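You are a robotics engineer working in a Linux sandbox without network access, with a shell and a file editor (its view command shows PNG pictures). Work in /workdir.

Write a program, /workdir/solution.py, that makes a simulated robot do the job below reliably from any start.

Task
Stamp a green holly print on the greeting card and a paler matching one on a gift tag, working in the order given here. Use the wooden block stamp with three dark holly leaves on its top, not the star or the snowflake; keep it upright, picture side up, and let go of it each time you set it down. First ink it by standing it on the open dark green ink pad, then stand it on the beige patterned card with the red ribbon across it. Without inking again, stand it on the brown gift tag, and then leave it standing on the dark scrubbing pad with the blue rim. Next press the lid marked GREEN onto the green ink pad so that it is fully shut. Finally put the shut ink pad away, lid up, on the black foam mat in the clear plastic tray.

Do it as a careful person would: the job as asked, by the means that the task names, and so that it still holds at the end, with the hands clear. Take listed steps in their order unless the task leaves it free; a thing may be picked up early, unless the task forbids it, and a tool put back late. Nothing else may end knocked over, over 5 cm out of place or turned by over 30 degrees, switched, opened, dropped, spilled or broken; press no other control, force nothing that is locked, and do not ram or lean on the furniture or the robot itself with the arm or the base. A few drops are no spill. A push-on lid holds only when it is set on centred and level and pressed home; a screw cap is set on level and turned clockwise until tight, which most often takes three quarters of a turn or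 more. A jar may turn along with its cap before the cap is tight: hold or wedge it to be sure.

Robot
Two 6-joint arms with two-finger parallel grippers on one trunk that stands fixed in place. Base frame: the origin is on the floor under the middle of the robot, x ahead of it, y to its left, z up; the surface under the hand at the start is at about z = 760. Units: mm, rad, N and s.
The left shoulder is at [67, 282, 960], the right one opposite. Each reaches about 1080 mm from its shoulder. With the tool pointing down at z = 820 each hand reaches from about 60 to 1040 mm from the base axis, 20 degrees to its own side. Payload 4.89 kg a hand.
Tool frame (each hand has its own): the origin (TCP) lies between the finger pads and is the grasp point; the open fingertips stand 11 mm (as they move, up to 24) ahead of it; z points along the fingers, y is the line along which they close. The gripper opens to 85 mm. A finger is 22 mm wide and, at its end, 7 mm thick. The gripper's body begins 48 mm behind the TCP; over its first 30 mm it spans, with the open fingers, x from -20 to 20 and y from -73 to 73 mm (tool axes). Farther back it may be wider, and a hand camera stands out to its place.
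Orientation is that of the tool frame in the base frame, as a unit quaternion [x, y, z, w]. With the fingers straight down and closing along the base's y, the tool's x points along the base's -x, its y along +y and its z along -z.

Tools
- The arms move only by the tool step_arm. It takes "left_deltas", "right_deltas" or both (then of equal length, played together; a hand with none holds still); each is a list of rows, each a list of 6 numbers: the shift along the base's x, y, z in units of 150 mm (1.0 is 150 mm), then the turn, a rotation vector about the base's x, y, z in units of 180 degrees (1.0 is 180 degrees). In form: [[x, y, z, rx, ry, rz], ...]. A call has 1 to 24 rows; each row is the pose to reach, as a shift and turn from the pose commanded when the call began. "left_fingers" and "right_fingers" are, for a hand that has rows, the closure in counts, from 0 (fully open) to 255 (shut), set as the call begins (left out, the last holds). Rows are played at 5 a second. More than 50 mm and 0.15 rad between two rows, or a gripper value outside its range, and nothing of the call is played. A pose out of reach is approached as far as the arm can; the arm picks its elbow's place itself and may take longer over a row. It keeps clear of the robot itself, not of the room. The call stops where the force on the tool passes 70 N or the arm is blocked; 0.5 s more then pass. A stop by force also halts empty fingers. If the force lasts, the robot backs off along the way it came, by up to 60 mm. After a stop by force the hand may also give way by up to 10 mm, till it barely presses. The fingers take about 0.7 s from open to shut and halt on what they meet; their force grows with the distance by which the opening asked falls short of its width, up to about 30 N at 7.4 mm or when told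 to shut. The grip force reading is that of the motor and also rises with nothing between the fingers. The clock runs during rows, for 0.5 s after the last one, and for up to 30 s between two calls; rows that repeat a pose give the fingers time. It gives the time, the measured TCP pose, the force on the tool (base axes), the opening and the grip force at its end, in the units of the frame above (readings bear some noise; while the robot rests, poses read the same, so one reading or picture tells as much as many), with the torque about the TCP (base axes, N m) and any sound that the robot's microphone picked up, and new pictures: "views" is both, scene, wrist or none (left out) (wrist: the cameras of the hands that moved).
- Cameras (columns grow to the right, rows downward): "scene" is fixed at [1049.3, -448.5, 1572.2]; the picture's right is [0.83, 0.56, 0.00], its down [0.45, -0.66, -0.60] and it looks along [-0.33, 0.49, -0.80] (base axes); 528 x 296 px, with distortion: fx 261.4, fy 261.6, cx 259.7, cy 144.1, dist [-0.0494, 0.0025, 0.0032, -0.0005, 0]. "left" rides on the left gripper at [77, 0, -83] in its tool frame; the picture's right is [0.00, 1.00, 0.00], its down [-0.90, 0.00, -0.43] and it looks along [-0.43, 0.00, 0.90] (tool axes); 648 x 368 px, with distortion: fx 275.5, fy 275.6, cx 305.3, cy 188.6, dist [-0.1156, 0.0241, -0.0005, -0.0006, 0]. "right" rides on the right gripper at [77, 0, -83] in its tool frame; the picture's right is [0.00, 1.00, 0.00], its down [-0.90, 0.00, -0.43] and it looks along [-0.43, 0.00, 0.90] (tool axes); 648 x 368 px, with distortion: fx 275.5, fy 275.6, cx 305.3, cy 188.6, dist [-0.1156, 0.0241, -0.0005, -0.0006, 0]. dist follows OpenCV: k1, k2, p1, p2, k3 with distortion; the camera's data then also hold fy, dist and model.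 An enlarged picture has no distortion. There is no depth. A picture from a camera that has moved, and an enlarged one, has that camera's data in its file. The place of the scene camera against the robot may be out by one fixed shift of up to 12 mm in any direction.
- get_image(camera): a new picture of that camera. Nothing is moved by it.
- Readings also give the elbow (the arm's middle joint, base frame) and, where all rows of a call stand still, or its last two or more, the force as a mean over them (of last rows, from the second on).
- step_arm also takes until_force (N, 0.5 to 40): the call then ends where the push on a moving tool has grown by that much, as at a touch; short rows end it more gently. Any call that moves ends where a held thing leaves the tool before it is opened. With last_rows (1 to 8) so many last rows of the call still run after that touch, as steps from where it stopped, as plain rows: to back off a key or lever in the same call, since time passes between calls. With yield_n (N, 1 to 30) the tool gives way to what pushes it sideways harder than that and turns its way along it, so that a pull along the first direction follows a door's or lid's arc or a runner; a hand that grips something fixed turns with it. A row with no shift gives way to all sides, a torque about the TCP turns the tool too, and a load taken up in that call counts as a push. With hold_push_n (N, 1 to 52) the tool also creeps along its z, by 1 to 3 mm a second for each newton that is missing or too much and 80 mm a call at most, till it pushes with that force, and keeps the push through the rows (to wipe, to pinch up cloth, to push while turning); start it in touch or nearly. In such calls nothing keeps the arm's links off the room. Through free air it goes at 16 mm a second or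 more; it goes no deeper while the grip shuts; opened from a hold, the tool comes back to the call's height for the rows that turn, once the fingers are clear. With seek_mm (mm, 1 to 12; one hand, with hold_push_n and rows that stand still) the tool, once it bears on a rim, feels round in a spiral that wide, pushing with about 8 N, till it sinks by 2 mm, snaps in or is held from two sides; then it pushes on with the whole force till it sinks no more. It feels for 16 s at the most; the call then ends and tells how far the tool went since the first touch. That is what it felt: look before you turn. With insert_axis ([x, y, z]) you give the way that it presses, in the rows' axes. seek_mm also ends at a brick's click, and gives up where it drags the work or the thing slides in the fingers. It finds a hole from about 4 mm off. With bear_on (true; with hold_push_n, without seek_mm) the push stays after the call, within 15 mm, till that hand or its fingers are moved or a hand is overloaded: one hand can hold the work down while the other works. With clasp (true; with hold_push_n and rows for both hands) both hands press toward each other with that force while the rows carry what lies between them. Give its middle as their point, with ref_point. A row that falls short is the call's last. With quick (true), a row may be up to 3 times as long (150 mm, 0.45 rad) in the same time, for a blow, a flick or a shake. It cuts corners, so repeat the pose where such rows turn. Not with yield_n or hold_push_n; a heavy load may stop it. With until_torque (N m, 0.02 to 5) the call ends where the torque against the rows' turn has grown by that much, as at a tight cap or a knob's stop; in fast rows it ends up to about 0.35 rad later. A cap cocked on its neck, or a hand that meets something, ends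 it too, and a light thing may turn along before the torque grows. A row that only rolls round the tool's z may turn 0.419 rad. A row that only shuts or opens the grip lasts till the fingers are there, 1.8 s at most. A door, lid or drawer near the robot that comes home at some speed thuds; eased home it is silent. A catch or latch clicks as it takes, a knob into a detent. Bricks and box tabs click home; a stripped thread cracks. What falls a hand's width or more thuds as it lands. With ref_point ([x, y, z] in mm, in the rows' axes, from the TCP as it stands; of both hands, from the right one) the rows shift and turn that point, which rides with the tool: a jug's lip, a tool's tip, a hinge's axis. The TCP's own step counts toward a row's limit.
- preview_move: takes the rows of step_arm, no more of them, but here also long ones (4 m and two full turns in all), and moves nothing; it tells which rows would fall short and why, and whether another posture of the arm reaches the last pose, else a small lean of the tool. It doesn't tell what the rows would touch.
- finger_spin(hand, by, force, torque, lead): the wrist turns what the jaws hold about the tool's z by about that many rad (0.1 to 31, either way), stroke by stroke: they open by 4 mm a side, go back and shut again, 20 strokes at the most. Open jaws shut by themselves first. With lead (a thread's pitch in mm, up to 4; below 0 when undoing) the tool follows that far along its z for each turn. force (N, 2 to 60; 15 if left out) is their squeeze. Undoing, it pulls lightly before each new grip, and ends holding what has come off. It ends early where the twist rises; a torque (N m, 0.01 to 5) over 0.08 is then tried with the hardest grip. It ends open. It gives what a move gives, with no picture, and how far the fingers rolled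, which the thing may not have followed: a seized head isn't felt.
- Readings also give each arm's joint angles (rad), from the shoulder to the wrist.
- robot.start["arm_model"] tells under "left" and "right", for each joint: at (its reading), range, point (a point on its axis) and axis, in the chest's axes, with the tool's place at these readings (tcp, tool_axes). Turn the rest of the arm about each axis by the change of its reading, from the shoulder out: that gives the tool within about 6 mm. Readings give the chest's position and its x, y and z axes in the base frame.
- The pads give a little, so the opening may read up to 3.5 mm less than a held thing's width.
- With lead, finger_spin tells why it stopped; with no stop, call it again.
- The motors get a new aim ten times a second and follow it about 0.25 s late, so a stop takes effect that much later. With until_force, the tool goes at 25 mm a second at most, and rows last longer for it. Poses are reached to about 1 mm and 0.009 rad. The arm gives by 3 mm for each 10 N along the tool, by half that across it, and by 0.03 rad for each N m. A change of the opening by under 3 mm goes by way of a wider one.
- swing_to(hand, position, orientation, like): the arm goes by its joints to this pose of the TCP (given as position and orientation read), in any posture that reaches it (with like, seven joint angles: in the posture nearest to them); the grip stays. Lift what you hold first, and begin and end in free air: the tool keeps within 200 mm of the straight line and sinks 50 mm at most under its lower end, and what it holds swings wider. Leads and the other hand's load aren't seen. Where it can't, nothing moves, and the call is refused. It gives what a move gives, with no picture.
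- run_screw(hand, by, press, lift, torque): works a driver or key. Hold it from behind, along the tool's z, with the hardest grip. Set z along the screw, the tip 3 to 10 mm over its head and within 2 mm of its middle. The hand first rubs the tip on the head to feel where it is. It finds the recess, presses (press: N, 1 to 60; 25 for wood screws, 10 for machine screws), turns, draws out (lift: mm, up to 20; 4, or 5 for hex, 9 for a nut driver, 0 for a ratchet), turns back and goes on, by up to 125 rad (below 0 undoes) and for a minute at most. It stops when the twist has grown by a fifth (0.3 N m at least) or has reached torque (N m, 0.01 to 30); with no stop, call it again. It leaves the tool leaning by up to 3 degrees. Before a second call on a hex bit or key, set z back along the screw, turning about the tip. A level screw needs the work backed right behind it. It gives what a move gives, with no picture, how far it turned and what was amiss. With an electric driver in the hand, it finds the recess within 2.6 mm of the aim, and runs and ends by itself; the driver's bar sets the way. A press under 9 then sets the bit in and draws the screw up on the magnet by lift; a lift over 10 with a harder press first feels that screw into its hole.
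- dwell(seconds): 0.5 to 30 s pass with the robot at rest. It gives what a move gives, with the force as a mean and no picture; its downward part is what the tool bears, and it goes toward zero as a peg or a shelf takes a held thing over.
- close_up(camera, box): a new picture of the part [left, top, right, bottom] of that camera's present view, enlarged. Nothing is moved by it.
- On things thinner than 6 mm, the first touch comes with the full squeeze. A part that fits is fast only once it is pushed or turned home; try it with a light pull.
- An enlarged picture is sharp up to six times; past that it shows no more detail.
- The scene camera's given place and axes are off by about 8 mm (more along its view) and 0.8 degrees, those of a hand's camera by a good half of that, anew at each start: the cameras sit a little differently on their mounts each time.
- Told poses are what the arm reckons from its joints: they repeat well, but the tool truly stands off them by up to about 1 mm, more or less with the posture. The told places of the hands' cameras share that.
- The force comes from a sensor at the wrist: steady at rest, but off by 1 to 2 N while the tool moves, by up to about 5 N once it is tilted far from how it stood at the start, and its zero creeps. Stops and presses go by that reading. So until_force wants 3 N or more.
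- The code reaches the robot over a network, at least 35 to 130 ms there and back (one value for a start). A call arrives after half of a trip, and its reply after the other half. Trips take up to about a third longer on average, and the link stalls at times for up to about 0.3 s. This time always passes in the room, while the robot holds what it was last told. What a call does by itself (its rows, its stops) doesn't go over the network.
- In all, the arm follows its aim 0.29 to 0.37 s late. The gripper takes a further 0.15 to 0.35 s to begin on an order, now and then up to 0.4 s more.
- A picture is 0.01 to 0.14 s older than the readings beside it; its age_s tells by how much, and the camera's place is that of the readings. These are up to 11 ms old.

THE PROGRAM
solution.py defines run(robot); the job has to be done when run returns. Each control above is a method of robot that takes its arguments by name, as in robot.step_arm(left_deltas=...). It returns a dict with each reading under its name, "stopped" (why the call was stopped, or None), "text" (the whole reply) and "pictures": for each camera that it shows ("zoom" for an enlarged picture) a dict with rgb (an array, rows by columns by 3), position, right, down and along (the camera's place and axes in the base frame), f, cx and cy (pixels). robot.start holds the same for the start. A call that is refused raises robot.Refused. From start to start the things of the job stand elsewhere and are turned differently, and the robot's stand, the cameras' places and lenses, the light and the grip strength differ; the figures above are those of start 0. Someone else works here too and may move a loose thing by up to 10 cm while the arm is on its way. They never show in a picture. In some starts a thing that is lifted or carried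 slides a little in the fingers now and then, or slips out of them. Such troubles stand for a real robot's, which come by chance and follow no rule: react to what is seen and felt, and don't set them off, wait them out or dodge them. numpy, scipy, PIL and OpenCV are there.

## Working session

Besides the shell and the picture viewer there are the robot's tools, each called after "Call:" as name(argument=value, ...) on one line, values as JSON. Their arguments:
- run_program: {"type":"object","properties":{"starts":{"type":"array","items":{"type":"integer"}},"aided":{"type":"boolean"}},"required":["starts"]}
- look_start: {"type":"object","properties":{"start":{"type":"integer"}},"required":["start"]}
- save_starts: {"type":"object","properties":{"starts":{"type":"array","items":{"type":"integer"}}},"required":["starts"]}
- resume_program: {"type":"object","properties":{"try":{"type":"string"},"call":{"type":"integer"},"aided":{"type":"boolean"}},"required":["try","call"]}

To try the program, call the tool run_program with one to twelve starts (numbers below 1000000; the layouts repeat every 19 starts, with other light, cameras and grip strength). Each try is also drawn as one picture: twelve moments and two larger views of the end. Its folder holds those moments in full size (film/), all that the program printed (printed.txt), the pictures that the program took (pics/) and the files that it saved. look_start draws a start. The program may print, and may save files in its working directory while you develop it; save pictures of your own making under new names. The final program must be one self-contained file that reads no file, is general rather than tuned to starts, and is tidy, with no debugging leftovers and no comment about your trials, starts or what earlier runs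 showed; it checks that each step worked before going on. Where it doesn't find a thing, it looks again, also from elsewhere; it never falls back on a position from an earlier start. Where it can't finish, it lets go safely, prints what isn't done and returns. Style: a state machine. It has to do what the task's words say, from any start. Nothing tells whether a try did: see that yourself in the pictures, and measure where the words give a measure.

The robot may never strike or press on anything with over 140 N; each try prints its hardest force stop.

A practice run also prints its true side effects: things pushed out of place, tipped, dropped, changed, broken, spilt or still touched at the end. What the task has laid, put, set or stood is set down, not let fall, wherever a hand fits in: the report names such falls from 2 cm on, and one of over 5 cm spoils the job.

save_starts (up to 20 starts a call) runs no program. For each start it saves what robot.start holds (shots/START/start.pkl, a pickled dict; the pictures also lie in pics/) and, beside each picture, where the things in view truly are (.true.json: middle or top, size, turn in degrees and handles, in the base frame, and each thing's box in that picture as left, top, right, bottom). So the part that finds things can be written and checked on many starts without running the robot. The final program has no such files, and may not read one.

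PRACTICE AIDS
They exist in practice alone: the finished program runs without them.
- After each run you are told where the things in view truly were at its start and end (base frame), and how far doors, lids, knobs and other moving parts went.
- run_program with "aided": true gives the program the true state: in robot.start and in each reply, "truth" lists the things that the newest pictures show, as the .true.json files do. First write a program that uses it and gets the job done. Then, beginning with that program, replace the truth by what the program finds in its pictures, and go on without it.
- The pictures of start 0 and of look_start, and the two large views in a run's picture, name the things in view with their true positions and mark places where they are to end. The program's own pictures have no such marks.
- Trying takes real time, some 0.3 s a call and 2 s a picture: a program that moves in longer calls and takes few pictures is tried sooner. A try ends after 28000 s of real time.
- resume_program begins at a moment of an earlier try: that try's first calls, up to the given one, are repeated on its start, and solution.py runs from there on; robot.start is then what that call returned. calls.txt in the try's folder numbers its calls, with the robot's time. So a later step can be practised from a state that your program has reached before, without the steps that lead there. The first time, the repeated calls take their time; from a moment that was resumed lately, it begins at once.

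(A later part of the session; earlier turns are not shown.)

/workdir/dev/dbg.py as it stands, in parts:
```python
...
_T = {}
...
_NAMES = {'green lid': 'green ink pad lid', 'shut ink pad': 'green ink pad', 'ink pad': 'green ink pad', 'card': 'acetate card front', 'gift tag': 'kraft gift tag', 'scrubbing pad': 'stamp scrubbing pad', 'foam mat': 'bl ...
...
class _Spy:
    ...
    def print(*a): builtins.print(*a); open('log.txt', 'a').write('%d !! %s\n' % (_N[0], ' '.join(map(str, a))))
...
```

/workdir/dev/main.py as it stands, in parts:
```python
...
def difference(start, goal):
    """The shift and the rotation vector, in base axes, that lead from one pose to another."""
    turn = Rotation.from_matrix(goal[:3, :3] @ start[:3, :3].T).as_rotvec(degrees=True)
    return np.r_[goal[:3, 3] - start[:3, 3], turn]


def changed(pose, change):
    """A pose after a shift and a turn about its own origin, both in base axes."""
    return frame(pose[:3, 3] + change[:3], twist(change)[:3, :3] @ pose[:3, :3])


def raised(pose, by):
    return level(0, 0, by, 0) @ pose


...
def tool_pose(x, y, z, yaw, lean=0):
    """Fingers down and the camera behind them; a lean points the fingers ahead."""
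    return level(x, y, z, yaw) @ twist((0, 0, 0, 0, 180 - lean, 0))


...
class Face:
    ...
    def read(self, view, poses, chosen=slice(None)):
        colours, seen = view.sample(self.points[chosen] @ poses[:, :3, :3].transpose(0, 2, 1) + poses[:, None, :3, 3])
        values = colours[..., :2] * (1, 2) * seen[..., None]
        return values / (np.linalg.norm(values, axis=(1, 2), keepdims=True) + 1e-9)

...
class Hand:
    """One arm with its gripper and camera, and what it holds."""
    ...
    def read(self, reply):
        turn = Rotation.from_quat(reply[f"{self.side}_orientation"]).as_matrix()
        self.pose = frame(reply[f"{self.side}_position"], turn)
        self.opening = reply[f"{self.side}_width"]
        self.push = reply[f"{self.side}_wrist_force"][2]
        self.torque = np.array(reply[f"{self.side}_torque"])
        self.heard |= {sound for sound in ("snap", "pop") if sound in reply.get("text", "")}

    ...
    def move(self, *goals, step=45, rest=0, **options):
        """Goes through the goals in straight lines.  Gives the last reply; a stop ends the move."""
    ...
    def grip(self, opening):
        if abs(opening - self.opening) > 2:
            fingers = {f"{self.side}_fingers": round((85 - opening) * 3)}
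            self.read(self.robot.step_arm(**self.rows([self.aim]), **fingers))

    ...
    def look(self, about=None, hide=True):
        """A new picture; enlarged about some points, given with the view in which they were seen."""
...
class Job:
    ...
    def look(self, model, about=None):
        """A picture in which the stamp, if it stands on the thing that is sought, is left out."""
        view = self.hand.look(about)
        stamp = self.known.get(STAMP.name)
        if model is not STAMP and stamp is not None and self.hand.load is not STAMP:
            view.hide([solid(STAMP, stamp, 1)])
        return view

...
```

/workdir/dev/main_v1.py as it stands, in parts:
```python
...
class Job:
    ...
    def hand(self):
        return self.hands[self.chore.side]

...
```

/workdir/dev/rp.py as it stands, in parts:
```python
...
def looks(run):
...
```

View /workdir/view/a.png

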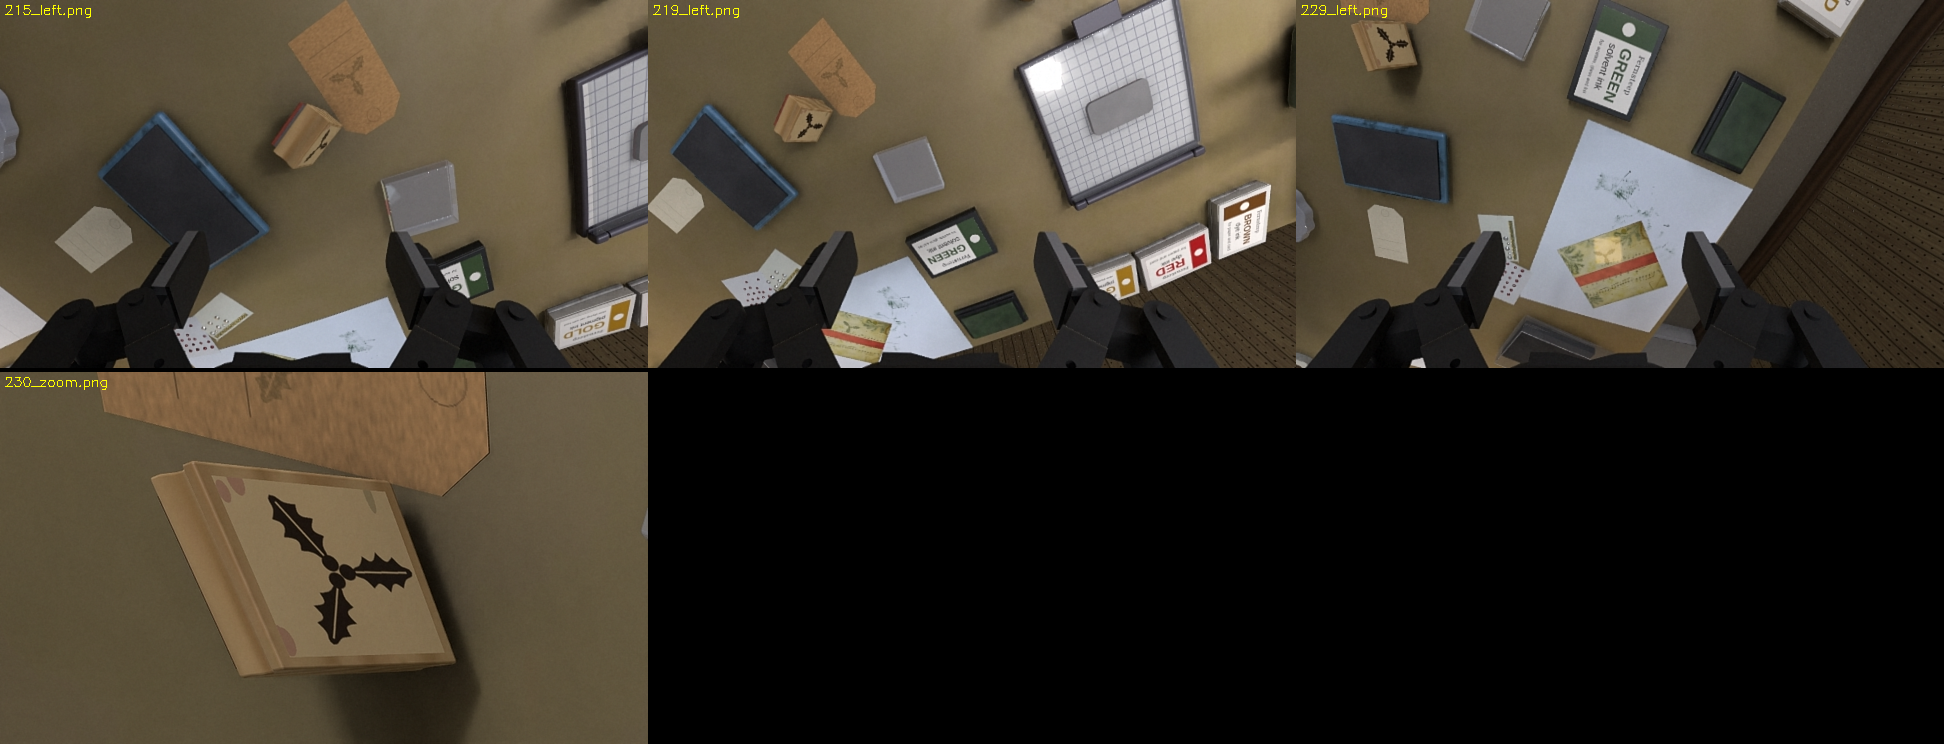

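```bash
cd /workdir; python3 - <<'E'
import sys; sys.path.insert(0,'dev')
from diag import *
last=None
for m in looks('048_start116'):
    t=m['truth']; a=t.get('stamp scrubbing pad'); b=t.get('holly stamp')
    k=(tuple(a['centre']) if a else None, tuple(b['centre']) if b and m['call']>170 else None)
    if k!=last: print(m['call'],k,a and a['yaw'], b and b.get('tilt'))
    last=k
E
sed -n 200,216p runs/048_start116/calls.txt; cat runs/048_start116/printed.txt | head -5; ls runs/048_start116/ runs/048_start116/film
```

```text
3 ((594.0, 92.0, 767.0), None) 8.0 0
172 ((594.0, 92.0, 767.0), (517.0, 201.0, 773.0)) 8.0 0
176 ((594.0, 92.0, 767.0), (517.0, 200.0, 778.0)) 8.0 0
178 ((594.0, 92.0, 767.0), (520.0, 176.0, 810.0)) 8.0 0
190 ((543.0, 29.0, 767.0), (538.0, 154.0, 781.0)) 9.0 64
200 208.4 s get_image
201 211.9 s step_arm
202 212.0 s get_image
203 212.8 s close_up
204 213.0 s preview_move
205 215.7 s step_arm
206 215.8 s get_image
207 216.2 s preview_move
208 216.3 s preview_move
209 217.6 s step_arm
210 220.0 s step_arm
211 220.1 s get_image
212 220.2 s close_up
213 221.3 s dwell
214 222.6 s step_arm
215 223.9 s step_arm
216 225.2 s step_arm
Setback: the holly stamp slipped out of the fingers
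Setback: the holly stamp is no longer where it was
Setback: the holly stamp is no longer where it was
Setback: the holly stamp is no longer where it was
Setback: the holly stamp is no longer where it was
runs/048_start116/:
calls.txt
film
film.png
log.txt
looks.pkl
pics
printed.txt
solution.py

runs/048_start116/film:
00_0s.png
01_37s.png
02_55s.png
03_78s.png
04_101s.png
05_123s.png
06_156s.png
07_188s.png
08_237s.png
09_292s.png
10_342s.png
11_421s.png
```

View /workdir/runs/048_start116/film.png

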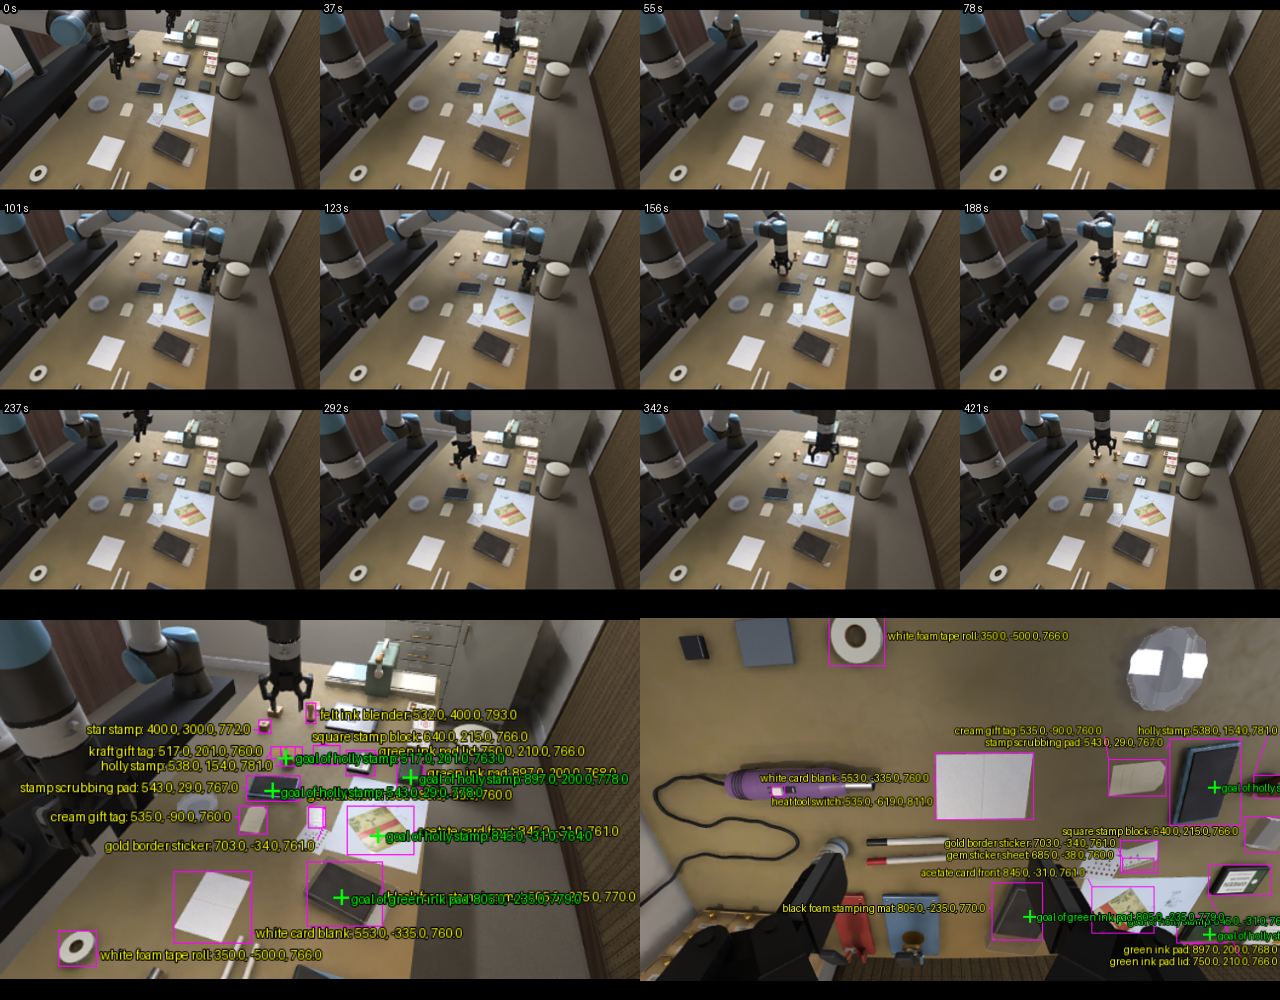

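```bash
cd /workdir; grep -n "" runs/048_start116/calls.txt | sed -n 172,186p | cut -d: -f2- | cut -c1-200; ls runs/048_start116/pics | sed -n 150,175p | tr '\n' ' '
```

```text
172 180.2 s get_image
173 180.3 s close_up
174 181.5 s step_arm
175 182.8 s step_arm
176 182.9 s get_image
177 184.8 s step_arm
178 184.9 s get_image
179 185.0 s get_image
180 185.1 s close_up
181 185.2 s preview_move
182 188.1 s step_arm
183 189.1 s dwell
184 190.7 s step_arm
185 192.0 s step_arm
186 193.5 s step_arm
215_left.png 219_left.json 219_left.png 222_left.json 222_left.png 224_left.json 224_left.png 226_left.json 226_left.png 229_left.json 229_left.png 230_zoom.json 230_zoom.png 233_left.json 233_left.png 238_left.json 238_left.png 239_zoom.json 239_zoom.png 247_left.json 247_left.png 250_left.json 250_left.png 253_left.json 253_left.png 256_left.json 
```

```bash
cd /workdir; cat dev/main.py > solution.py; cat >> solution.py <<'E'

def DBG(*a, **k): pass
def run(robot):
    robot.start.update(robot.dwell(seconds=0.5)) if False else None
    h=Hand.__new__(Hand); h.robot,h.side,h.heard,h.load=robot,'left',set(),None
    r=robot.get_image(camera='scene'); h.read({**robot.start,**r}); h.aim=h.pose
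    start=h.pose; end=tool_pose(594,92,827,7.7); ch=difference(start,end)
    for k in range(1,15):
        r=h.move(changed(start,ch*k/14),views='both')
        T={t['name']:t for t in r['truth']}
        print(k,r['time'],r['left_position'],r['left_width'],r['left_wrist_force'],[(T[n]['centre'],T[n]['yaw'],T[n].get('tilt')) for n in('holly stamp','stamp scrubbing pad') if n in T],[l for l in r['text'].split('\n') if 'heard' in l])
E
```

```text
(no output)
```

Call:
resume_program(try="048_start116", call=181, aided=true)

```text
start 116: the program ran to its end; ended at 199 s after 15 calls; force stops 0; side effects: none; picture: runs/049_start116/film.png
truly, at the start (base frame, mm): holly stamp middle [742.0, 306.0, 772.0], turned 120.0 degrees; green ink pad middle [897.0, 201.0, 768.0], turned 89.0 degrees; acetate card front middle [845.0, -32.0, 761.0], turned -137.0 degrees; kraft gift tag middle [516.0, 201.0, 760.0], turned -82.0 degrees; stamp scrubbing pad middle [594.0, 92.0, 767.0], turned 8.0 degrees; black foam stamping mat middle [805.0, -235.0, 770.0], turned -103.0 degrees; stamping platform lid middle [680.0, 440.0, 780.0], turned to -0.2 degrees (shut 0.0, open 115.0); greeting cling stamp middle [675.0, 440.0, 775.0], turned -90.0 degrees; felt ink blender middle [532.0, 400.0, 793.0], turned -90.0 degrees; stamping platform middle [680.0, 440.0, 772.0], turned -90.0 degrees; embossing machine crank middle [725.0, 606.0, 906.0], turned to 0.0 degrees (shut 0.0, open 360.0); cream gift tag middle [535.0, -90.0, 760.0], turned 7.0 degrees; eraser middle [530.0, 490.0, 766.0], turned -70.0 degrees; gem sticker sheet middle [685.0, -38.0, 760.0], turned -72.0 degrees; pearl sticker sheet middle [699.0, -108.0, 760.0], turned -100.0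 degrees; scalloped stamp block middle [380.0, -100.0, 772.0], turned -90.0 degrees
truly, at the end (base frame, mm): holly stamp middle [523.0, 150.0, 775.0], turned 120.0 degrees; green ink pad middle [897.0, 200.0, 768.0], turned 89.0 degrees; acetate card front middle [845.0, -31.0, 761.0], turned -137.0 degrees; kraft gift tag middle [517.0, 201.0, 760.0], turned -82.0 degrees; stamp scrubbing pad middle [594.0, 92.0, 767.0], turned 8.0 degrees; black foam stamping mat middle [805.0, -235.0, 770.0], turned -103.0 degrees; square stamp block middle [640.0, 215.0, 766.0], turned -99.0 degrees; gem sticker sheet middle [685.0, -38.0, 760.0], turned -72.0 degrees; silver gem sticker middle [684.0, -40.0, 761.0], turned 50.0 degrees; silver gem sticker middle [693.0, -34.0, 761.0], turned -10.0 degrees; gold border sticker middle [703.0, -34.0, 761.0], turned -72.0 degrees; silver gem sticker middle [688.0, -54.0, 761.0], turned 30.0 degrees; silver gem sticker middle [698.0, -49.0, 761.0], turned -50.0 degrees; silver gem sticker middle [692.0, -67.0, 761.0], turned 10.0 degrees; silver gem sticker middle [705.0, -63.0, 761.0], turned -90.0 degrees; cream gift tag middle [535.0, -90.0, 760.0], turned 7.0 degrees
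truly, parts that move: stamping platform lid turns from 0 (shut) to 115 (open) degrees: -0.2 at the start, -0.2 to -0.2 on the way, -0.2 at the end; embossing machine crank turns from 0 (shut) to 360 (open) degrees: 0 at the start, 0 to 0 on the way, 0 at the end
1 186.2 [525.0, 170.7, 826.4] 39.9 [0.6, 0.4, -0.3] [([525.0, 170.0, 810.0], 103.0, 0), ([594.0, 92.0, 767.0], 8.0, 0)] []
2 187.2 [530.1, 164.5, 826.4] 39.9 [0.5, 0.2, -0.3] [([530.0, 164.0, 810.0], 110.0, 0), ([594.0, 92.0, 767.0], 8.0, 0)] []
3 188.1 [535.7, 158.8, 825.9] 39.9 [0.1, -0.2, -0.1] [([536.0, 159.0, 810.0], 116.0, 0), ([594.0, 92.0, 767.0], 8.0, 0)] []
4 189.0 [541.3, 152.6, 826.4] 39.9 [0.5, 0.2, -0.4] [([542.0, 152.0, 810.0], 123.0, 0), ([594.0, 92.0, 767.0], 8.0, 0)] []
5 189.9 [546.2, 146.2, 826.7] 39.9 [0.1, 0.3, -0.2] [([547.0, 146.0, 811.0], 130.0, 0), ([594.0, 92.0, 767.0], 8.0, 0)] []
6 190.9 [551.5, 140.2, 826.8] 29.0 [0.3, -0.1, -0.1] [([523.0, 150.0, 776.0], 119.0, 8), ([594.0, 92.0, 767.0], 8.0, 0)] []
7 191.9 [553.8, 138.6, 827.0] 0.0 [0.5, -0.1, 0.1] [([523.0, 150.0, 775.0], 120.0, 9), ([594.0, 92.0, 767.0], 8.0, 0)] []
8 193.0 [562.2, 127.8, 826.8] 0.0 [0.6, 0.0, 0.1] [([523.0, 150.0, 775.0], 120.0, 9), ([594.0, 92.0, 767.0], 8.0, 0)] []
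9 193.9 [567.5, 121.9, 826.7] 0.0 [0.5, 0.1, -0.1] [([523.0, 150.0, 775.0], 120.0, 9), ([594.0, 92.0, 767.0], 8.0, 0)] []
10 194.9 [572.6, 115.8, 826.7] 0.0 [0.0, -0.3, -0.4] [([523.0, 150.0, 775.0], 120.0, 9), ([594.0, 92.0, 767.0], 8.0, 0)] []
11 195.8 [577.3, 109.9, 826.7] 0.0 [0.5, 0.0, -0.2] [([523.0, 150.0, 775.0], 120.0, 9), ([594.0, 92.0, 767.0], 8.0, 0)] []
12 196.7 [582.8, 103.8, 826.8] 0.0 [0.5, 0.1, -0.3] [([523.0, 150.0, 775.0], 120.0, 9), ([594.0, 92.0, 767.0], 8.0, 0)] []
13 197.6 [588.4, 97.9, 827.1] 0.0 [0.3, 0.1, 0.2] [([523.0, 150.0, 775.0], 120.0, 9), ([594.0, 92.0, 767.0], 8.0, 0)] []
14 198.6 [593.2, 91.7, 826.0] 0.0 [0.2, 0.0, 0.1] [([523.0, 150.0, 775.0], 120.0, 9), ([594.0, 92.0, 767.0], 8.0, 0)] []
```

```bash
cd /workdir; grep -n "FIRMLY\|def squeeze" -A3 dev/main_v2.py dev/main_v3.py | head -30; cat > dev/exp.py <<'E'
import sys
fingers,dz,dx,dy=sys.argv[1:5]
open('/workdir/solution.py','w').write(open('/workdir/dev/main.py').read()+'''
def DBG(*a, **k): pass
def run(robot):
    h=Hand.__new__(Hand); h.robot,h.side,h.heard,h.load=robot,'left',set(),None
    r=robot.get_image(camera='scene'); h.read({**robot.start,**r}); h.aim=h.pose
    if %s: h.grip(%s)
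    r=h.move(tool_pose(594+%s,92+%s,827+%s,7.7),step=35,rest=2,views='both')
    T={t['name']:t for t in r['truth']}
    print(r['time'],r['left_position'],r['left_width'],r['stopped'],[(T[n]['centre'],T[n]['yaw'],T[n].get('tilt')) for n in('holly stamp','stamp scrubbing pad') if n in T])
'''%(fingers,fingers,dx,dy,dz))
E
python3 dev/exp.py 0 0 0 0
```

```text
dev/main_v3.py:24:LIGHTLY, FIRMLY = 2, 85      # by how much the fingers are sent closer than the width of what they grip
dev/main_v3.py-25-TRIES_PER_CHORE = 8
dev/main_v3.py-26-
dev/main_v3.py-27-
--
dev/main_v3.py:635:        self.squeeze(self.load, FIRMLY)
dev/main_v3.py-636-
dev/main_v3.py:637:    def squeeze(self, model, by):
dev/main_v3.py-638-        """Shuts the fingers to so much less than a thing's width, and feels whether they have it."""
dev/main_v3.py-639-        width = 2 * model.half[1]
dev/main_v3.py-640-        self.grip(max(width - by, 0))
```

Call:
resume_program(try="048_start116", call=181, aided=true)

```text
start 116: the program ran to its end; ended at 189 s after 2 calls; force stops 0; side effects: holly stamp is still touched; picture: runs/050_start116/film.png
truly, at the start (base frame, mm): holly stamp middle [742.0, 306.0, 772.0], turned 120.0 degrees; green ink pad middle [897.0, 201.0, 768.0], turned 89.0 degrees; acetate card front middle [845.0, -32.0, 761.0], turned -137.0 degrees; kraft gift tag middle [516.0, 201.0, 760.0], turned -82.0 degrees; stamp scrubbing pad middle [594.0, 92.0, 767.0], turned 8.0 degrees; black foam stamping mat middle [805.0, -235.0, 770.0], turned -103.0 degrees; stamping platform lid middle [680.0, 440.0, 780.0], turned to -0.2 degrees (shut 0.0, open 115.0); greeting cling stamp middle [675.0, 440.0, 775.0], turned -90.0 degrees; felt ink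 blender middle [532.0, 400.0, 793.0], turned -90.0 degrees; stamping platform middle [680.0, 440.0, 772.0], turned -90.0 degrees; embossing machine crank middle [725.0, 606.0, 906.0], turned to 0.0 degrees (shut 0.0, open 360.0); cream gift tag middle [535.0, -90.0, 760.0], turned 7.0 degrees; eraser middle [530.0, 490.0, 766.0], turned -70.0 degrees; gem sticker sheet middle [685.0, -38.0, 760.0], turned -72.0 degrees; pearl sticker sheet middle [699.0, -108.0, 760.0], turned -100.0 degrees; scalloped stamp block middle [380.0, -100.0, 772.0], turned -90.0 degrees
truly, at the end (base frame, mm): holly stamp middle [594.0, 92.0, 811.0], turned -172.0 degrees; green ink pad middle [897.0, 200.0, 768.0], turned 89.0 degrees; acetate card front middle [845.0, -31.0, 761.0], turned -137.0 degrees; kraft gift tag middle [517.0, 201.0, 760.0], turned -82.0 degrees; stamp scrubbing pad middle [594.0, 92.0, 767.0], turned 8.0 degrees; black foam stamping mat middle [805.0, -235.0, 770.0], turned -103.0 degrees; square stamp block middle [640.0, 215.0, 766.0], turned -99.0 degrees; gem sticker sheet middle [685.0, -38.0, 760.0], turned -72.0 degrees; silver gem sticker middle [684.0, -40.0, 761.0], turned 50.0 degrees; silver gem sticker middle [693.0, -34.0, 761.0], turned -10.0 degrees; gold border sticker middle [703.0, -34.0, 761.0], turned -72.0 degrees; silver gem sticker middle [688.0, -54.0, 761.0], turned 30.0 degrees; silver gem sticker middle [698.0, -49.0, 761.0], turned -50.0 degrees; silver gem sticker middle [692.0, -67.0, 761.0], turned 10.0 degrees; silver gem sticker middle [705.0, -63.0, 761.0], turned -90.0 degrees; green ink pad lid middle [750.0, 210.0, 766.0], turned -90.0 degrees
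truly, parts that move: stamping platform lid turns from 0 (shut) to 115 (open) degrees: -0.2 at the start, -0.2 to -0.2 on the way, -0.2 at the end; embossing machine crank turns from 0 (shut) to 360 (open) degrees: 0 at the start, 0 to 0 on the way, 0 at the end
188.8 [594.1, 92.4, 827.5] 39.9 None [([594.0, 92.0, 811.0], -172.0, 0), ([594.0, 92.0, 767.0], 8.0, 0)]
```

```bash
cd /workdir; python3 dev/exp.py 29 0 0 0
```

```text
(no output)
```

Call:
resume_program(try="048_start116", call=181, aided=true)

```text
start 116: the program ran to its end; ended at 190 s after 3 calls; force stops 0; side effects: holly stamp is still touched; picture: runs/051_start116/film.png
truly, at the start (base frame, mm): holly stamp middle [742.0, 306.0, 772.0], turned 120.0 degrees; green ink pad middle [897.0, 201.0, 768.0], turned 89.0 degrees; acetate card front middle [845.0, -32.0, 761.0], turned -137.0 degrees; kraft gift tag middle [516.0, 201.0, 760.0], turned -82.0 degrees; stamp scrubbing pad middle [594.0, 92.0, 767.0], turned 8.0 degrees; black foam stamping mat middle [805.0, -235.0, 770.0], turned -103.0 degrees; stamping platform lid middle [680.0, 440.0, 780.0], turned to -0.2 degrees (shut 0.0, open 115.0); greeting cling stamp middle [675.0, 440.0, 775.0], turned -90.0 degrees; felt ink blender middle [532.0, 400.0, 793.0], turned -90.0 degrees; stamping platform middle [680.0, 440.0, 772.0], turned -90.0 degrees; embossing machine crank middle [725.0, 606.0, 906.0], turned to 0.0 degrees (shut 0.0, open 360.0); cream gift tag middle [535.0, -90.0, 760.0], turned 7.0 degrees; eraser middle [530.0, 490.0, 766.0], turned -70.0 degrees; gem sticker sheet middle [685.0, -38.0, 760.0], turned -72.0 degrees; pearl sticker sheet middle [699.0, -108.0, 760.0], turned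 -100.0 degrees; scalloped stamp block middle [380.0, -100.0, 772.0], turned -90.0 degrees
truly, at the end (base frame, mm): holly stamp middle [594.0, 91.0, 811.0], turned -172.0 degrees; green ink pad middle [897.0, 200.0, 768.0], turned 89.0 degrees; acetate card front middle [845.0, -31.0, 761.0], turned -137.0 degrees; kraft gift tag middle [517.0, 201.0, 760.0], turned -82.0 degrees; stamp scrubbing pad middle [594.0, 92.0, 767.0], turned 8.0 degrees; black foam stamping mat middle [805.0, -235.0, 770.0], turned -103.0 degrees; square stamp block middle [640.0, 215.0, 766.0], turned -99.0 degrees; gem sticker sheet middle [685.0, -38.0, 760.0], turned -72.0 degrees; silver gem sticker middle [684.0, -40.0, 761.0], turned 50.0 degrees; silver gem sticker middle [693.0, -34.0, 761.0], turned -10.0 degrees; gold border sticker middle [703.0, -34.0, 761.0], turned -72.0 degrees; silver gem sticker middle [688.0, -54.0, 761.0], turned 30.0 degrees; silver gem sticker middle [698.0, -49.0, 761.0], turned -50.0 degrees; silver gem sticker middle [692.0, -67.0, 761.0], turned 10.0 degrees; silver gem sticker middle [705.0, -63.0, 761.0], turned -90.0 degrees; cream gift tag middle [535.0, -90.0, 760.0], turned 7.0 degrees
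truly, parts that move: stamping platform lid turns from 0 (shut) to 115 (open) degrees: -0.2 at the start, -0.2 to -0.2 on the way, -0.2 at the end; embossing machine crank turns from 0 (shut) to 360 (open) degrees: 0 at the start, 0 to 0 on the way, 0 at the end
189.8 [594.4, 91.7, 827.4] 39.9 None [([594.0, 91.0, 811.0], -172.0, 0), ([594.0, 92.0, 767.0], 8.0, 0)]
```

```bash
cd /workdir; for r in 047_start107 048_start125 034_start61; do n=$(grep -m1 "slipped" runs/$r/log.txt | cut -d' ' -f1); echo "== $r"; awk -v n=$n '$1>=n-5 && $1<=n+12' runs/$r/log.txt | grep -v "azimuth\|begin\|prepare\|recover" | grep "\. [lr] [0-9][0-9]\|\. [lr] 5\|slide\|spot\|yaws" | cut -c1-150; grep -B30 -m1 slipped runs/$r/log.txt | grep "free\|yaws"; done
cat dev/main.py > solution.py; cat >> solution.py <<'E'

def DBG(*a, **k): pass
def run(robot):
    for w in (0,38,32,30,28,24,0):
        r=robot.step_arm(left_deltas=[[0]*6],left_fingers=round((85-w)*3)); print(w,r['left_width'],r['left_grip_force'],robot.dwell(seconds=0.5)['left_grip_force'])
E
```

```text
== 047_start107
252     . l 5 [871.3 169.5 821.4] [0.10 -0.80 0.20] 0.00 stopped in row 5 (left hand): the held thing left the tool; the commanded pose is now the 
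258     . l 12 [885.2 165.2 885.2] [0.40 -0.40 -0.20] 85.30 
260   spot shut ink pad [878.3 171.0 779.3] -89.77 q 0.95 shown 1.00 dz -0.17 tilt 0.00 err [0.33 1.00] 0.2
261     . l 12 [600.2 20.3 989.9] [0.70 -0.40 -0.30] 85.30 
238   free [534.0 171.0 760.0] 80.95
240 bring the shut ink pad within reach of both hands lean 0 yaws -89.99 -26.12
== 048_start125
317   slide [0.02 0.12 0.02] like 0.99 err [0.69 -0.67 1.53] tilt 0.2 true 0
318     . r 5 [534.2 174.1 823.1] [0.40 0.50 0.30] 0.00 stopped in row 5 (right hand): the held thing left the tool; the commanded pose is now the
324     . r 12 [543.8 186.0 884.7] [0.20 0.40 -0.90] 85.20 
326   spot shut ink pad [532.2 172.2 779.3] -24.95 q 0.67 shown 1.00 dz 0.39 tilt 0.00 err [-0.76 0.19] 0.1
328 put the ink pad on the foam mat lean 0 yaws -24.95 -13.22
330     . r 12 [532.2 172.3 807.7] [0.30 1.20 0.40] 75.20 
306 put the ink pad on the foam mat lean 0 yaws -25.66 -13.22
== 034_start61
262     . l 5 [919.8 219.4 821.7] [0.00 0.50 -0.90] 68.00 
263   slide [0.04 0.12 0.08] like 0.99 err [-0.37 -0.67 2.22] tilt 0.3 true 0
265     . l 14 [716.3 202.4 818.4] [1.20 0.30 -1.20] 0.00 stopped in row 8 (left hand): the held thing left the tool; the commanded pose is now the 
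272     . l 10 [829.7 207.2 885.2] [-0.10 0.50 -0.30] 85.20 
274   spot shut ink pad [861.9 213.6 779.3] -78.78 q 0.94 shown 1.00 dz -0.35 tilt 0.00 err [-0.08 -0.39] 0.2
275     . l 11 [599.8 20.00 989.8] [0.30 0.90 -0.20] 85.20 
248   free [522.0 183.0 760.0] 81.00
250 bring the shut ink pad within reach of both hands lean 0 yaws -90.16 -25.50 shift 0
```

Call:
resume_program(try="048_start116", call=175)

```text
start 116: the program ran to its end; ended at 198 s after 14 calls; force stops 0; side effects: holly stamp is still touched; picture: runs/052_start116/film.png
truly, at the start (base frame, mm): holly stamp middle [742.0, 306.0, 772.0], turned 120.0 degrees; green ink pad middle [897.0, 201.0, 768.0], turned 89.0 degrees; acetate card front middle [845.0, -32.0, 761.0], turned -137.0 degrees; kraft gift tag middle [516.0, 201.0, 760.0], turned -82.0 degrees; stamp scrubbing pad middle [594.0, 92.0, 767.0], turned 8.0 degrees; black foam stamping mat middle [805.0, -235.0, 770.0], turned -103.0 degrees; stamping platform lid middle [680.0, 440.0, 780.0], turned to -0.2 degrees (shut 0.0, open 115.0); greeting cling stamp middle [675.0, 440.0, 775.0], turned -90.0 degrees; felt ink blender middle [532.0, 400.0, 793.0], turned -90.0 degrees; stamping platform middle [680.0, 440.0, 772.0], turned -90.0 degrees; embossing machine crank middle [725.0, 606.0, 906.0], turned to 0.0 degrees (shut 0.0, open 360.0); cream gift tag middle [535.0, -90.0, 760.0], turned 7.0 degrees; eraser middle [530.0, 490.0, 766.0], turned -70.0 degrees; gem sticker sheet middle [685.0, -38.0, 760.0], turned -72.0 degrees; pearl sticker sheet middle [699.0, -108.0, 760.0], turned -100.0 degrees; scalloped stamp block middle [380.0, -100.0, 772.0], turned -90.0 degrees
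truly, at the end (base frame, mm): holly stamp middle [517.0, 201.0, 778.0], turned 97.0 degrees; green ink pad middle [897.0, 200.0, 768.0], turned 89.0 degrees; acetate card front middle [845.0, -31.0, 761.0], turned -137.0 degrees; kraft gift tag middle [517.0, 201.0, 760.0], turned -82.0 degrees; stamp scrubbing pad middle [594.0, 92.0, 767.0], turned 8.0 degrees; black foam stamping mat middle [805.0, -235.0, 770.0], turned -103.0 degrees; square stamp block middle [640.0, 215.0, 766.0], turned -99.0 degrees; star stamp middle [400.0, 300.0, 772.0], turned -90.0 degrees; felt ink blender middle [532.0, 400.0, 793.0], turned -90.0 degrees; green ink pad lid middle [750.0, 210.0, 766.0], turned -90.0 degrees; greeting cling stamp middle [675.0, 440.0, 775.0], turned -90.0 degrees; stamping platform lid middle [680.0, 440.0, 780.0], turned to -0.2 degrees (shut 0.0, open 115.0); eraser middle [530.0, 490.0, 766.0], turned -70.0 degrees; stamping platform middle [680.0, 440.0, 772.0], turned -90.0 degrees; gem sticker sheet middle [685.0, -38.0, 760.0], turned -72.0 degrees; cream gift tag middle [535.0, -90.0, 760.0], turned 7.0 degrees
truly, parts that move: stamping platform lid turns from 0 (shut) to 115 (open) degrees: -0.2 at the start, -0.2 to -0.2 on the way, -0.2 at the end; embossing machine crank turns from 0 (shut) to 360 (open) degrees: 0 at the start, 0 to 0 on the way, 0 at the end
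0 39.9 40.8 40.9
38 39.9 6.9 7.5
32 39.9 41.0 39.8
30 39.9 40.6 40.8
28 39.9 40.6 40.4
24 39.9 40.4 40.7
0 39.9 40.2 40.5
```

```bash
cd /workdir; sed -i 's/^LIGHTLY, FIRMLY = 2, 85 /LIGHTLY, FIRMLY = 2, 13 /; s/self.grip(max(width - by, 0))/self.grip(width - by)/; s/^TRIES_PER_CHORE = 8/TRIES_PER_CHORE = 10/' dev/main.py
cat >> dev/dbg.py <<'E'
def arm_drop(model, left):
    """next carry of model is dropped so far before its end"""
    orig=Hand.go
    def go(self,*goals,**o):
        if self.load is model and o.get('step')==35:
            Hand.go=orig
            pts=[self.aim,*goals]; a,b=pts[-2:]; d=difference(b,a); n=np.linalg.norm(d[:2])
            orig(self,*goals[:-1],changed(b,d*min(left/n,1)),step=35)
            self.grip(self.opening+10); self.robot.dwell(seconds=0.5); self.move(raised(self.aim,14)); self.grip(self.opening-24)
            self.robot.get_image(camera=self.side)
            t=_T[_NAMES.get(model.name,model.name)]; print('DROP',left,t['centre'],'tilt',t.get('tilt'))
        return orig(self,*goals,**o)
    Hand.go=go
def state(job,*names):
    job.hand.look(); print('STATE',[(n[:12],_T[n]['centre'],_T[n]['yaw'],_T[n].get('tilt')) for n in names if n in _T])
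E
grep -n "mount" runs/048_start117/log.txt | cut -c1-60
python3 dev/res.py 048_start117 315 'PUT_AWAY' '' 'job.hand=job.hands["right"]
    for left in (70,90,110,130,150):
        job.setbacks.clear(); job.bumps.clear(); arm_drop(SHUT_PAD,left); job.chores=[PUT_AWAY]; job.run(); state(job,"green ink pad","green ink pad lid","clear plastic tray")
        if job.chores: return
        job.chores=[HAND_OVER]; job.run()
    job.chores=[]'; sed -i 's/^    job.chores=\[PUT_AWAY\]; job.dropped/    job.remember(MAT,level(855,-285,776,167)); job.dropped/' solution.py
```

```text
12:23 mount [0.01 1.13 12.01 -0.43 -0.09 0.58] [('green', 7,
292:310 mount [1.60 -2.68 3.99 -0.30 -0.35 0.05] [('shut ', 
dict_keys(['holly stamp', 'shut ink pad', 'card', 'gift tag', 'scrubbing pad'])
```

Call:
resume_program(try="048_start117", call=315, aided=true)

```text
start 117: the program ran to its end; ended at 733 s after 460 calls; force stops 0; side effects: none; picture: runs/053_start117/film.png
truly, at the start (base frame, mm): holly stamp middle [731.0, 241.0, 772.0], turned 7.0 degrees; green ink pad middle [913.0, 200.0, 768.0], turned -13.0 degrees; acetate card front middle [895.0, -82.0, 761.0], turned -137.0 degrees; kraft gift tag middle [725.0, 49.0, 760.0], turned 134.0 degrees; stamp scrubbing pad middle [561.0, 22.0, 767.0], turned -172.0 degrees; black foam stamping mat middle [855.0, -285.0, 770.0], turned -103.0 degrees; felt ink blender middle [582.0, 350.0, 793.0], turned -90.0 degrees; stamping platform lid middle [730.0, 390.0, 780.0], turned to -0.2 degrees (shut 0.0, open 115.0); greeting cling stamp middle [725.0, 390.0, 775.0], turned -90.0 degrees; eraser middle [580.0, 440.0, 766.0], turned -70.0 degrees; cream gift tag middle [585.0, -140.0, 760.0], turned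 7.0 degrees; stamping platform middle [730.0, 390.0, 772.0], turned -90.0 degrees; scalloped stamp block middle [430.0, -150.0, 772.0], turned -90.0 degrees; embossing machine crank middle [775.0, 556.0, 906.0], turned to 0.0 degrees (shut 0.0, open 360.0); snowflake stamp middle [450.0, 350.0, 772.0], turned -90.0 degrees; star stamp middle [450.0, 250.0, 772.0], turned -90.0 degrees
truly, at the end (base frame, mm): holly stamp middle [560.0, 23.0, 787.0], turned 7.0 degrees; green ink pad middle [579.0, 161.0, 768.0], turned 47.0 degrees; acetate card front middle [895.0, -81.0, 761.0], turned -137.0 degrees; kraft gift tag middle [729.0, 79.0, 760.0], turned 139.0 degrees; stamp scrubbing pad middle [561.0, 22.0, 767.0], turned -172.0 degrees; black foam stamping mat middle [856.0, -292.0, 770.0], turned -102.0 degrees; green ink pad lid middle [579.0, 161.0, 775.0], turned 48.0 degrees; square stamp block middle [690.0, 165.0, 766.0], turned -99.0 degrees; star stamp middle [450.0, 250.0, 772.0], turned -90.0 degrees; felt ink blender middle [582.0, 350.0, 793.0], turned -90.0 degrees; snowflake stamp middle [450.0, 350.0, 772.0], turned -90.0 degrees; eraser middle [580.0, 440.0, 766.0], turned -70.0 degrees; stamping platform lid middle [730.0, 390.0, 780.0], turned to -0.2 degrees (shut 0.0, open 115.0); greeting cling stamp middle [725.0, 390.0, 775.0], turned -90.0 degrees; stamping platform middle [730.0, 390.0, 772.0], turned -90.0 degrees; gem sticker sheet middle [733.0, -72.0, 760.0], turned -69.0 degrees
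truly, parts that move: stamping platform lid turns from 0 (shut) to 115 (open) degrees: -0.2 at the start, -0.2 to -0.2 on the way, -0.2 at the end; embossing machine crank turns from 0 (shut) to 360 (open) degrees: 0 at the start, 0 to 0 on the way, 0 at the end; stamp cleaner pump slides from 0 (shut) to 6 (open) mm: -0 at the start, -0 to -0 on the way, -0 at the end; seal press lever turns from 24 (shut) to 0 (open) degrees: 24 at the start, 24 to 24 on the way, 24 at the end; tag punch lever turns from 24 (shut) to 0 (open) degrees: 24 at the start, 24 to 24 on the way, 24 at the end
DROP 70 [820.0, -224.0, 799.0] tilt 0
Setback: the shut ink pad slipped out of the fingers
STATE [('green ink pa', [852.0, -288.0, 784.0], -14.0, 0), ('green ink pa', [852.0, -288.0, 789.0], -14.0, 0), ('clear plasti', [870.0, -290.0, 775.0], -104.0, 0)]
DROP 90 [811.0, -187.0, 783.0] tilt 27
Setback: the shut ink pad slipped out of the fingers
Setback: a finger met something on the way to the shut ink pad
STATE [('green ink pa', [852.0, -295.0, 784.0], -12.0, 0), ('green ink pa', [852.0, -295.0, 789.0], -12.0, 0), ('clear plasti', [871.0, -296.0, 775.0], -102.0, 0)]
DROP 110 [801.0, -188.0, 769.0] tilt 2
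Setback: the shut ink pad slipped out of the fingers
Setback: a finger met something on the way to the shut ink pad
Setback: the lid has come off the ink pad
Setback: the green lid met something over its place
Setback: the green lid met something over its place
Setback: the green lid met something over its place
Setback: the green lid met something over its place
Setback: the green lid met something over its place
Setback: the green lid met something over its place
Setback: the green lid met something over its place
Setback: the green lid met something over its place
Setback: the green lid met something over its place
Setback: the green lid met something over its place
Not done: lay the lid on a free piece of table
Not done: press the lid onto the ink pad
Not done: put the ink pad on the foam mat
STATE [('green ink pa', [579.0, 161.0, 768.0], 47.0, 0), ('green ink pa', [579.0, 161.0, 775.0], 48.0, 0), ('clear plasti', [871.0, -295.0, 775.0], -102.0, 0)]
```

```bash
cd /workdir; n=$(grep "DROP 110" runs/053_start117/log.txt | cut -d' ' -f1); awk -v n=$n '$1>=n && $1<=n+125' runs/053_start117/log.txt | grep -v "azimuth\|^[0-9]* begin\|^[0-9]* prepare\|^[0-9]* recover" | cut -c1-135 | head -96
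```

```text
291 !! DROP 110 [801.0, -188.0, 769.0] tilt 2
292     . r 24 [855.2 -292.8 822.7] [0.10 1.00 0.30] 54.00 
292 !! Setback: the shut ink pad slipped out of the fingers
294     . r 1 [855.1 -292.6 822.7] [0.40 1.00 0.00] 75.20 
295     . r 3 [855.0 -292.6 848.0] [0.80 1.60 -0.30] 75.20 
296     . r 1 [855.0 -292.6 848.1] [0.20 1.50 -0.10] 85.20 
299     . r 7 [844.6 -240.9 885.3] [0.40 0.80 -0.70] 85.20 
300    lean? shut ink pad 0.80 0.80 1.74
301    lean? shut ink pad 0.79 0.78 1.92
301   spot shut ink pad [801.3 -187.8 779.3] 12.50 q 0.79 shown 1.00 dz 2.86 tilt 0.00 err [0.31 0.19] 0.5
301 pick put the ink pad on the foam mat
303 put the ink pad on the foam mat lean 0 yaws 12.50 -11.52
304     . r 1 [844.7 -241.0 885.3] [0.70 0.50 -0.70] 75.20 
306     . r 7 [801.2 -187.4 807.7] [0.10 1.70 0.80] 75.20 
308   still shut ink pad [0.95 -0.14 -0.43] q 0.80 shown 1.00 tilt 0.00 err [1.26 0.05] 0.1
309     . r 10 [802.7 -187.9 805.2] [0.90 1.40 1.30] 75.20 stopped in row 5 (right hand): the force on the tool changed by as much as w
310     . r 1 [802.6 -187.8 807.2] [0.10 0.70 -0.10] 75.20 
310   straddle 30.48
311     . r 5 [803.0 -188.3 804.1] [-0.60 0.90 6.30] 76.00 
311   touch side 6.30 [-39.0 4.00 -5.00]
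312     . r 2 [802.5 -187.4 807.2] [0.50 1.50 -0.30] 75.20 
314   still shut ink pad [-0.13 -0.01 0.01] q 0.79 shown 1.00 tilt 0.00 err [1.13 0.04] 0.1
315     . r 1 [802.4 -187.4 827.4] [0.30 1.80 0.30] 75.20 
316     . r 1 [802.4 -187.4 827.4] [0.50 1.60 -0.10] 0.00 
317     . r 2 [802.1 -188.7 808.9] [0.70 2.30 0.90] 0.00 
318     . r 13 [801.9 -188.4 804.4] [0.80 0.80 1.50] 0.00 stopped in row 9 (right hand): the force on the tool changed by as much as wa
319     . r 8 [798.6 -167.9 804.8] [0.90 -0.90 6.20] 0.00 
320     . r 1 [797.3 -167.3 824.5] [0.50 1.10 -0.20] 0.00 
320 !! Setback: a finger met something on the way to the shut ink pad
322     . r 1 [797.5 -167.1 824.5] [0.90 1.10 -0.40] 75.60 
323     . r 3 [797.7 -167.2 849.7] [0.20 0.70 -0.10] 75.60 
324     . r 1 [797.8 -167.1 849.7] [-0.20 1.10 0.10] 85.20 
327     . r 5 [816.2 -183.9 885.0] [0.50 1.50 0.10] 85.20 
328    lean? shut ink pad 0.79 0.79 2.63
329    lean? shut ink pad 0.79 0.79 2.03
329   spot shut ink pad [798.2 -166.8 779.3] 12.20 q 0.79 shown 1.00 dz 1.11 tilt 0.00 err [1.21 0.15] 0.2
329 pick put the ink pad on the foam mat
331 put the ink pad on the foam mat lean 0 yaws 12.20 -11.52
332     . r 1 [816.2 -183.8 885.1] [0.60 1.50 0.30] 75.20 
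333     . r 4 [798.0 -166.7 808.2] [0.80 0.80 0.40] 75.20 
335   still shut ink pad [0.49 -0.14 -0.31] q 0.83 shown 1.00 tilt 0.00 err [1.70 0.01] -0.1
336     . r 10 [798.8 -166.6 785.1] [0.60 1.20 0.60] 75.20 
336   straddle 8.38
337     . r 1 [799.3 -167.2 785.1] [0.70 1.40 0.70] 68.40 
339   hold shut ink pad q 0.70 vs centred [-1.04 0.15 0.45] err [1.76 0.05] -0.9
340     . r 2 [798.6 -166.5 790.7] [0.30 0.70 0.00] 68.40 
341     . r 1 [798.9 -166.9 790.7] [0.70 1.20 0.30] 68.40  heard: pop
342   slide [0.02 0.13 0.01] like 0.99 err [1.34 0.31 5.12] tilt 0.1 true 2
342 carry put the ink pad on the foam mat t=628.1
342 !! Setback: the lid has come off the ink pad
343 reopen put the ink pad on the foam mat
344     . r 20 [799.0 -166.8 786.4] [1.10 1.30 1.00] 68.40 stopped in row 7 (right hand): the force on the tool changed by as much as w
345     . r 1 [799.0 -166.8 786.4] [1.10 0.90 0.00] 75.20  heard: snap
346     . r 3 [799.0 -166.9 813.9] [0.70 1.00 -0.20] 75.20 
347     . r 1 [799.0 -166.8 814.0] [0.70 0.90 0.10] 81.20 
348     . r 3 [798.6 -166.7 838.8] [0.30 1.30 0.30] 81.20 
349     . r 1 [798.6 -166.7 838.8] [0.60 1.60 0.20] 85.20 
351     . r 4 [813.8 -161.6 884.6] [0.40 1.20 -0.30] 85.20 
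352    lean? green lid 0.81 0.81 2.08
353    lean? green lid 0.81 0.81 1.63
353   spot green lid [798.1 -166.8 781.9] 12.08 q 0.81 shown 1.00 dz 0.00 tilt 0.00 err [0.09 0.18] 0.1
354     . r 8 [700.0 -160.1 999.9] [1.50 0.40 0.80] 85.20 
356     . r 9 [559.8 -20.3 1000.2] [1.40 0.70 0.50] 85.20 
357   free [579.0 162.0 760.0] 80.95
357 pick lay the lid on a free piece of table
359 lay the lid on a free piece of table lean 0 yaws 12.08 47.67
360     . r 1 [559.8 -20.3 1000.2] [1.00 0.50 0.40] 77.20 
362     . r 12 [798.1 -166.6 810.3] [0.40 1.20 0.30] 77.20 
364   still green lid [0.14 -0.01 0.10] q 0.74 shown 1.00 tilt 0.00 err [0.23 0.17] 0.2
365     . r 10 [797.9 -166.6 787.5] [0.20 1.00 0.20] 77.20 
365   straddle 0.88
366     . r 1 [797.9 -166.6 787.5] [0.50 1.00 0.00] 68.00 
368   hold green lid q 0.68 vs centred [-0.33 0.16 -0.02] err [0.45 -0.29] 0.2
369     . r 2 [797.5 -166.5 792.7] [0.80 0.70 -0.80] 68.00 
370     . r 1 [797.5 -166.5 792.5] [0.70 0.90 -0.80] 68.00 
371   slide [0.05 0.12 0.03] like 0.99 err [-0.01 -0.16 -1.22] tilt 0.3 true 2
371 carry lay the lid on a free piece of table t=656.4
372     . r 4 [797.9 -166.4 815.6] [1.10 1.20 -0.50] 68.00 
373   slide [0.05 0.13 0.03] like 0.99 err [0.39 -0.06 -0.13] tilt 0.3 true 2
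375     . r 15 [578.5 162.1 815.5] [0.90 0.80 -0.70] 68.00 
376   slide [0.01 0.18 -0.06] like 0.98 err [0.75 0.68 -0.28] tilt 0.2 true 2
376 set_down lay the lid on a free piece of table
378     . r 4 [578.8 161.9 787.4] [0.50 0.80 1.50] 68.00 stopped in row 4 (right hand): the force on the tool changed by as much as was
378 !! Setback: the green lid met something over its place
379 carry lay the lid on a free piece of table t=665.5
380     . r 4 [578.6 162.0 815.6] [0.40 0.90 -1.00] 68.00 
381   slide [0.01 0.17 -0.06] like 0.98 err [0.85 0.57 -0.17] tilt 0.2 true 2
383     . r 3 [578.6 162.0 815.6] [0.30 1.20 -1.10] 68.00 
384   slide [0.02 0.16 -0.05] like 0.98 err [0.84 0.57 -0.16] tilt 0.2 true 2
384 set_down lay the lid on a free piece of table
386     . r 4 [579.0 161.8 787.2] [1.00 1.40 1.30] 68.00 stopped in row 4 (right hand): the force on the tool changed by as much as was
386 !! Setback: the green lid met something over its place
387 carry lay the lid on a free piece of table t=672.0
388     . r 4 [578.5 161.9 815.6] [0.60 0.70 -0.70] 68.00 
389   slide [0.02 0.16 -0.06] like 0.98 err [0.74 0.46 -0.16] tilt 0.2 true 2
391     . r 3 [577.9 161.3 815.2] [0.80 1.00 -0.50] 68.00 
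```

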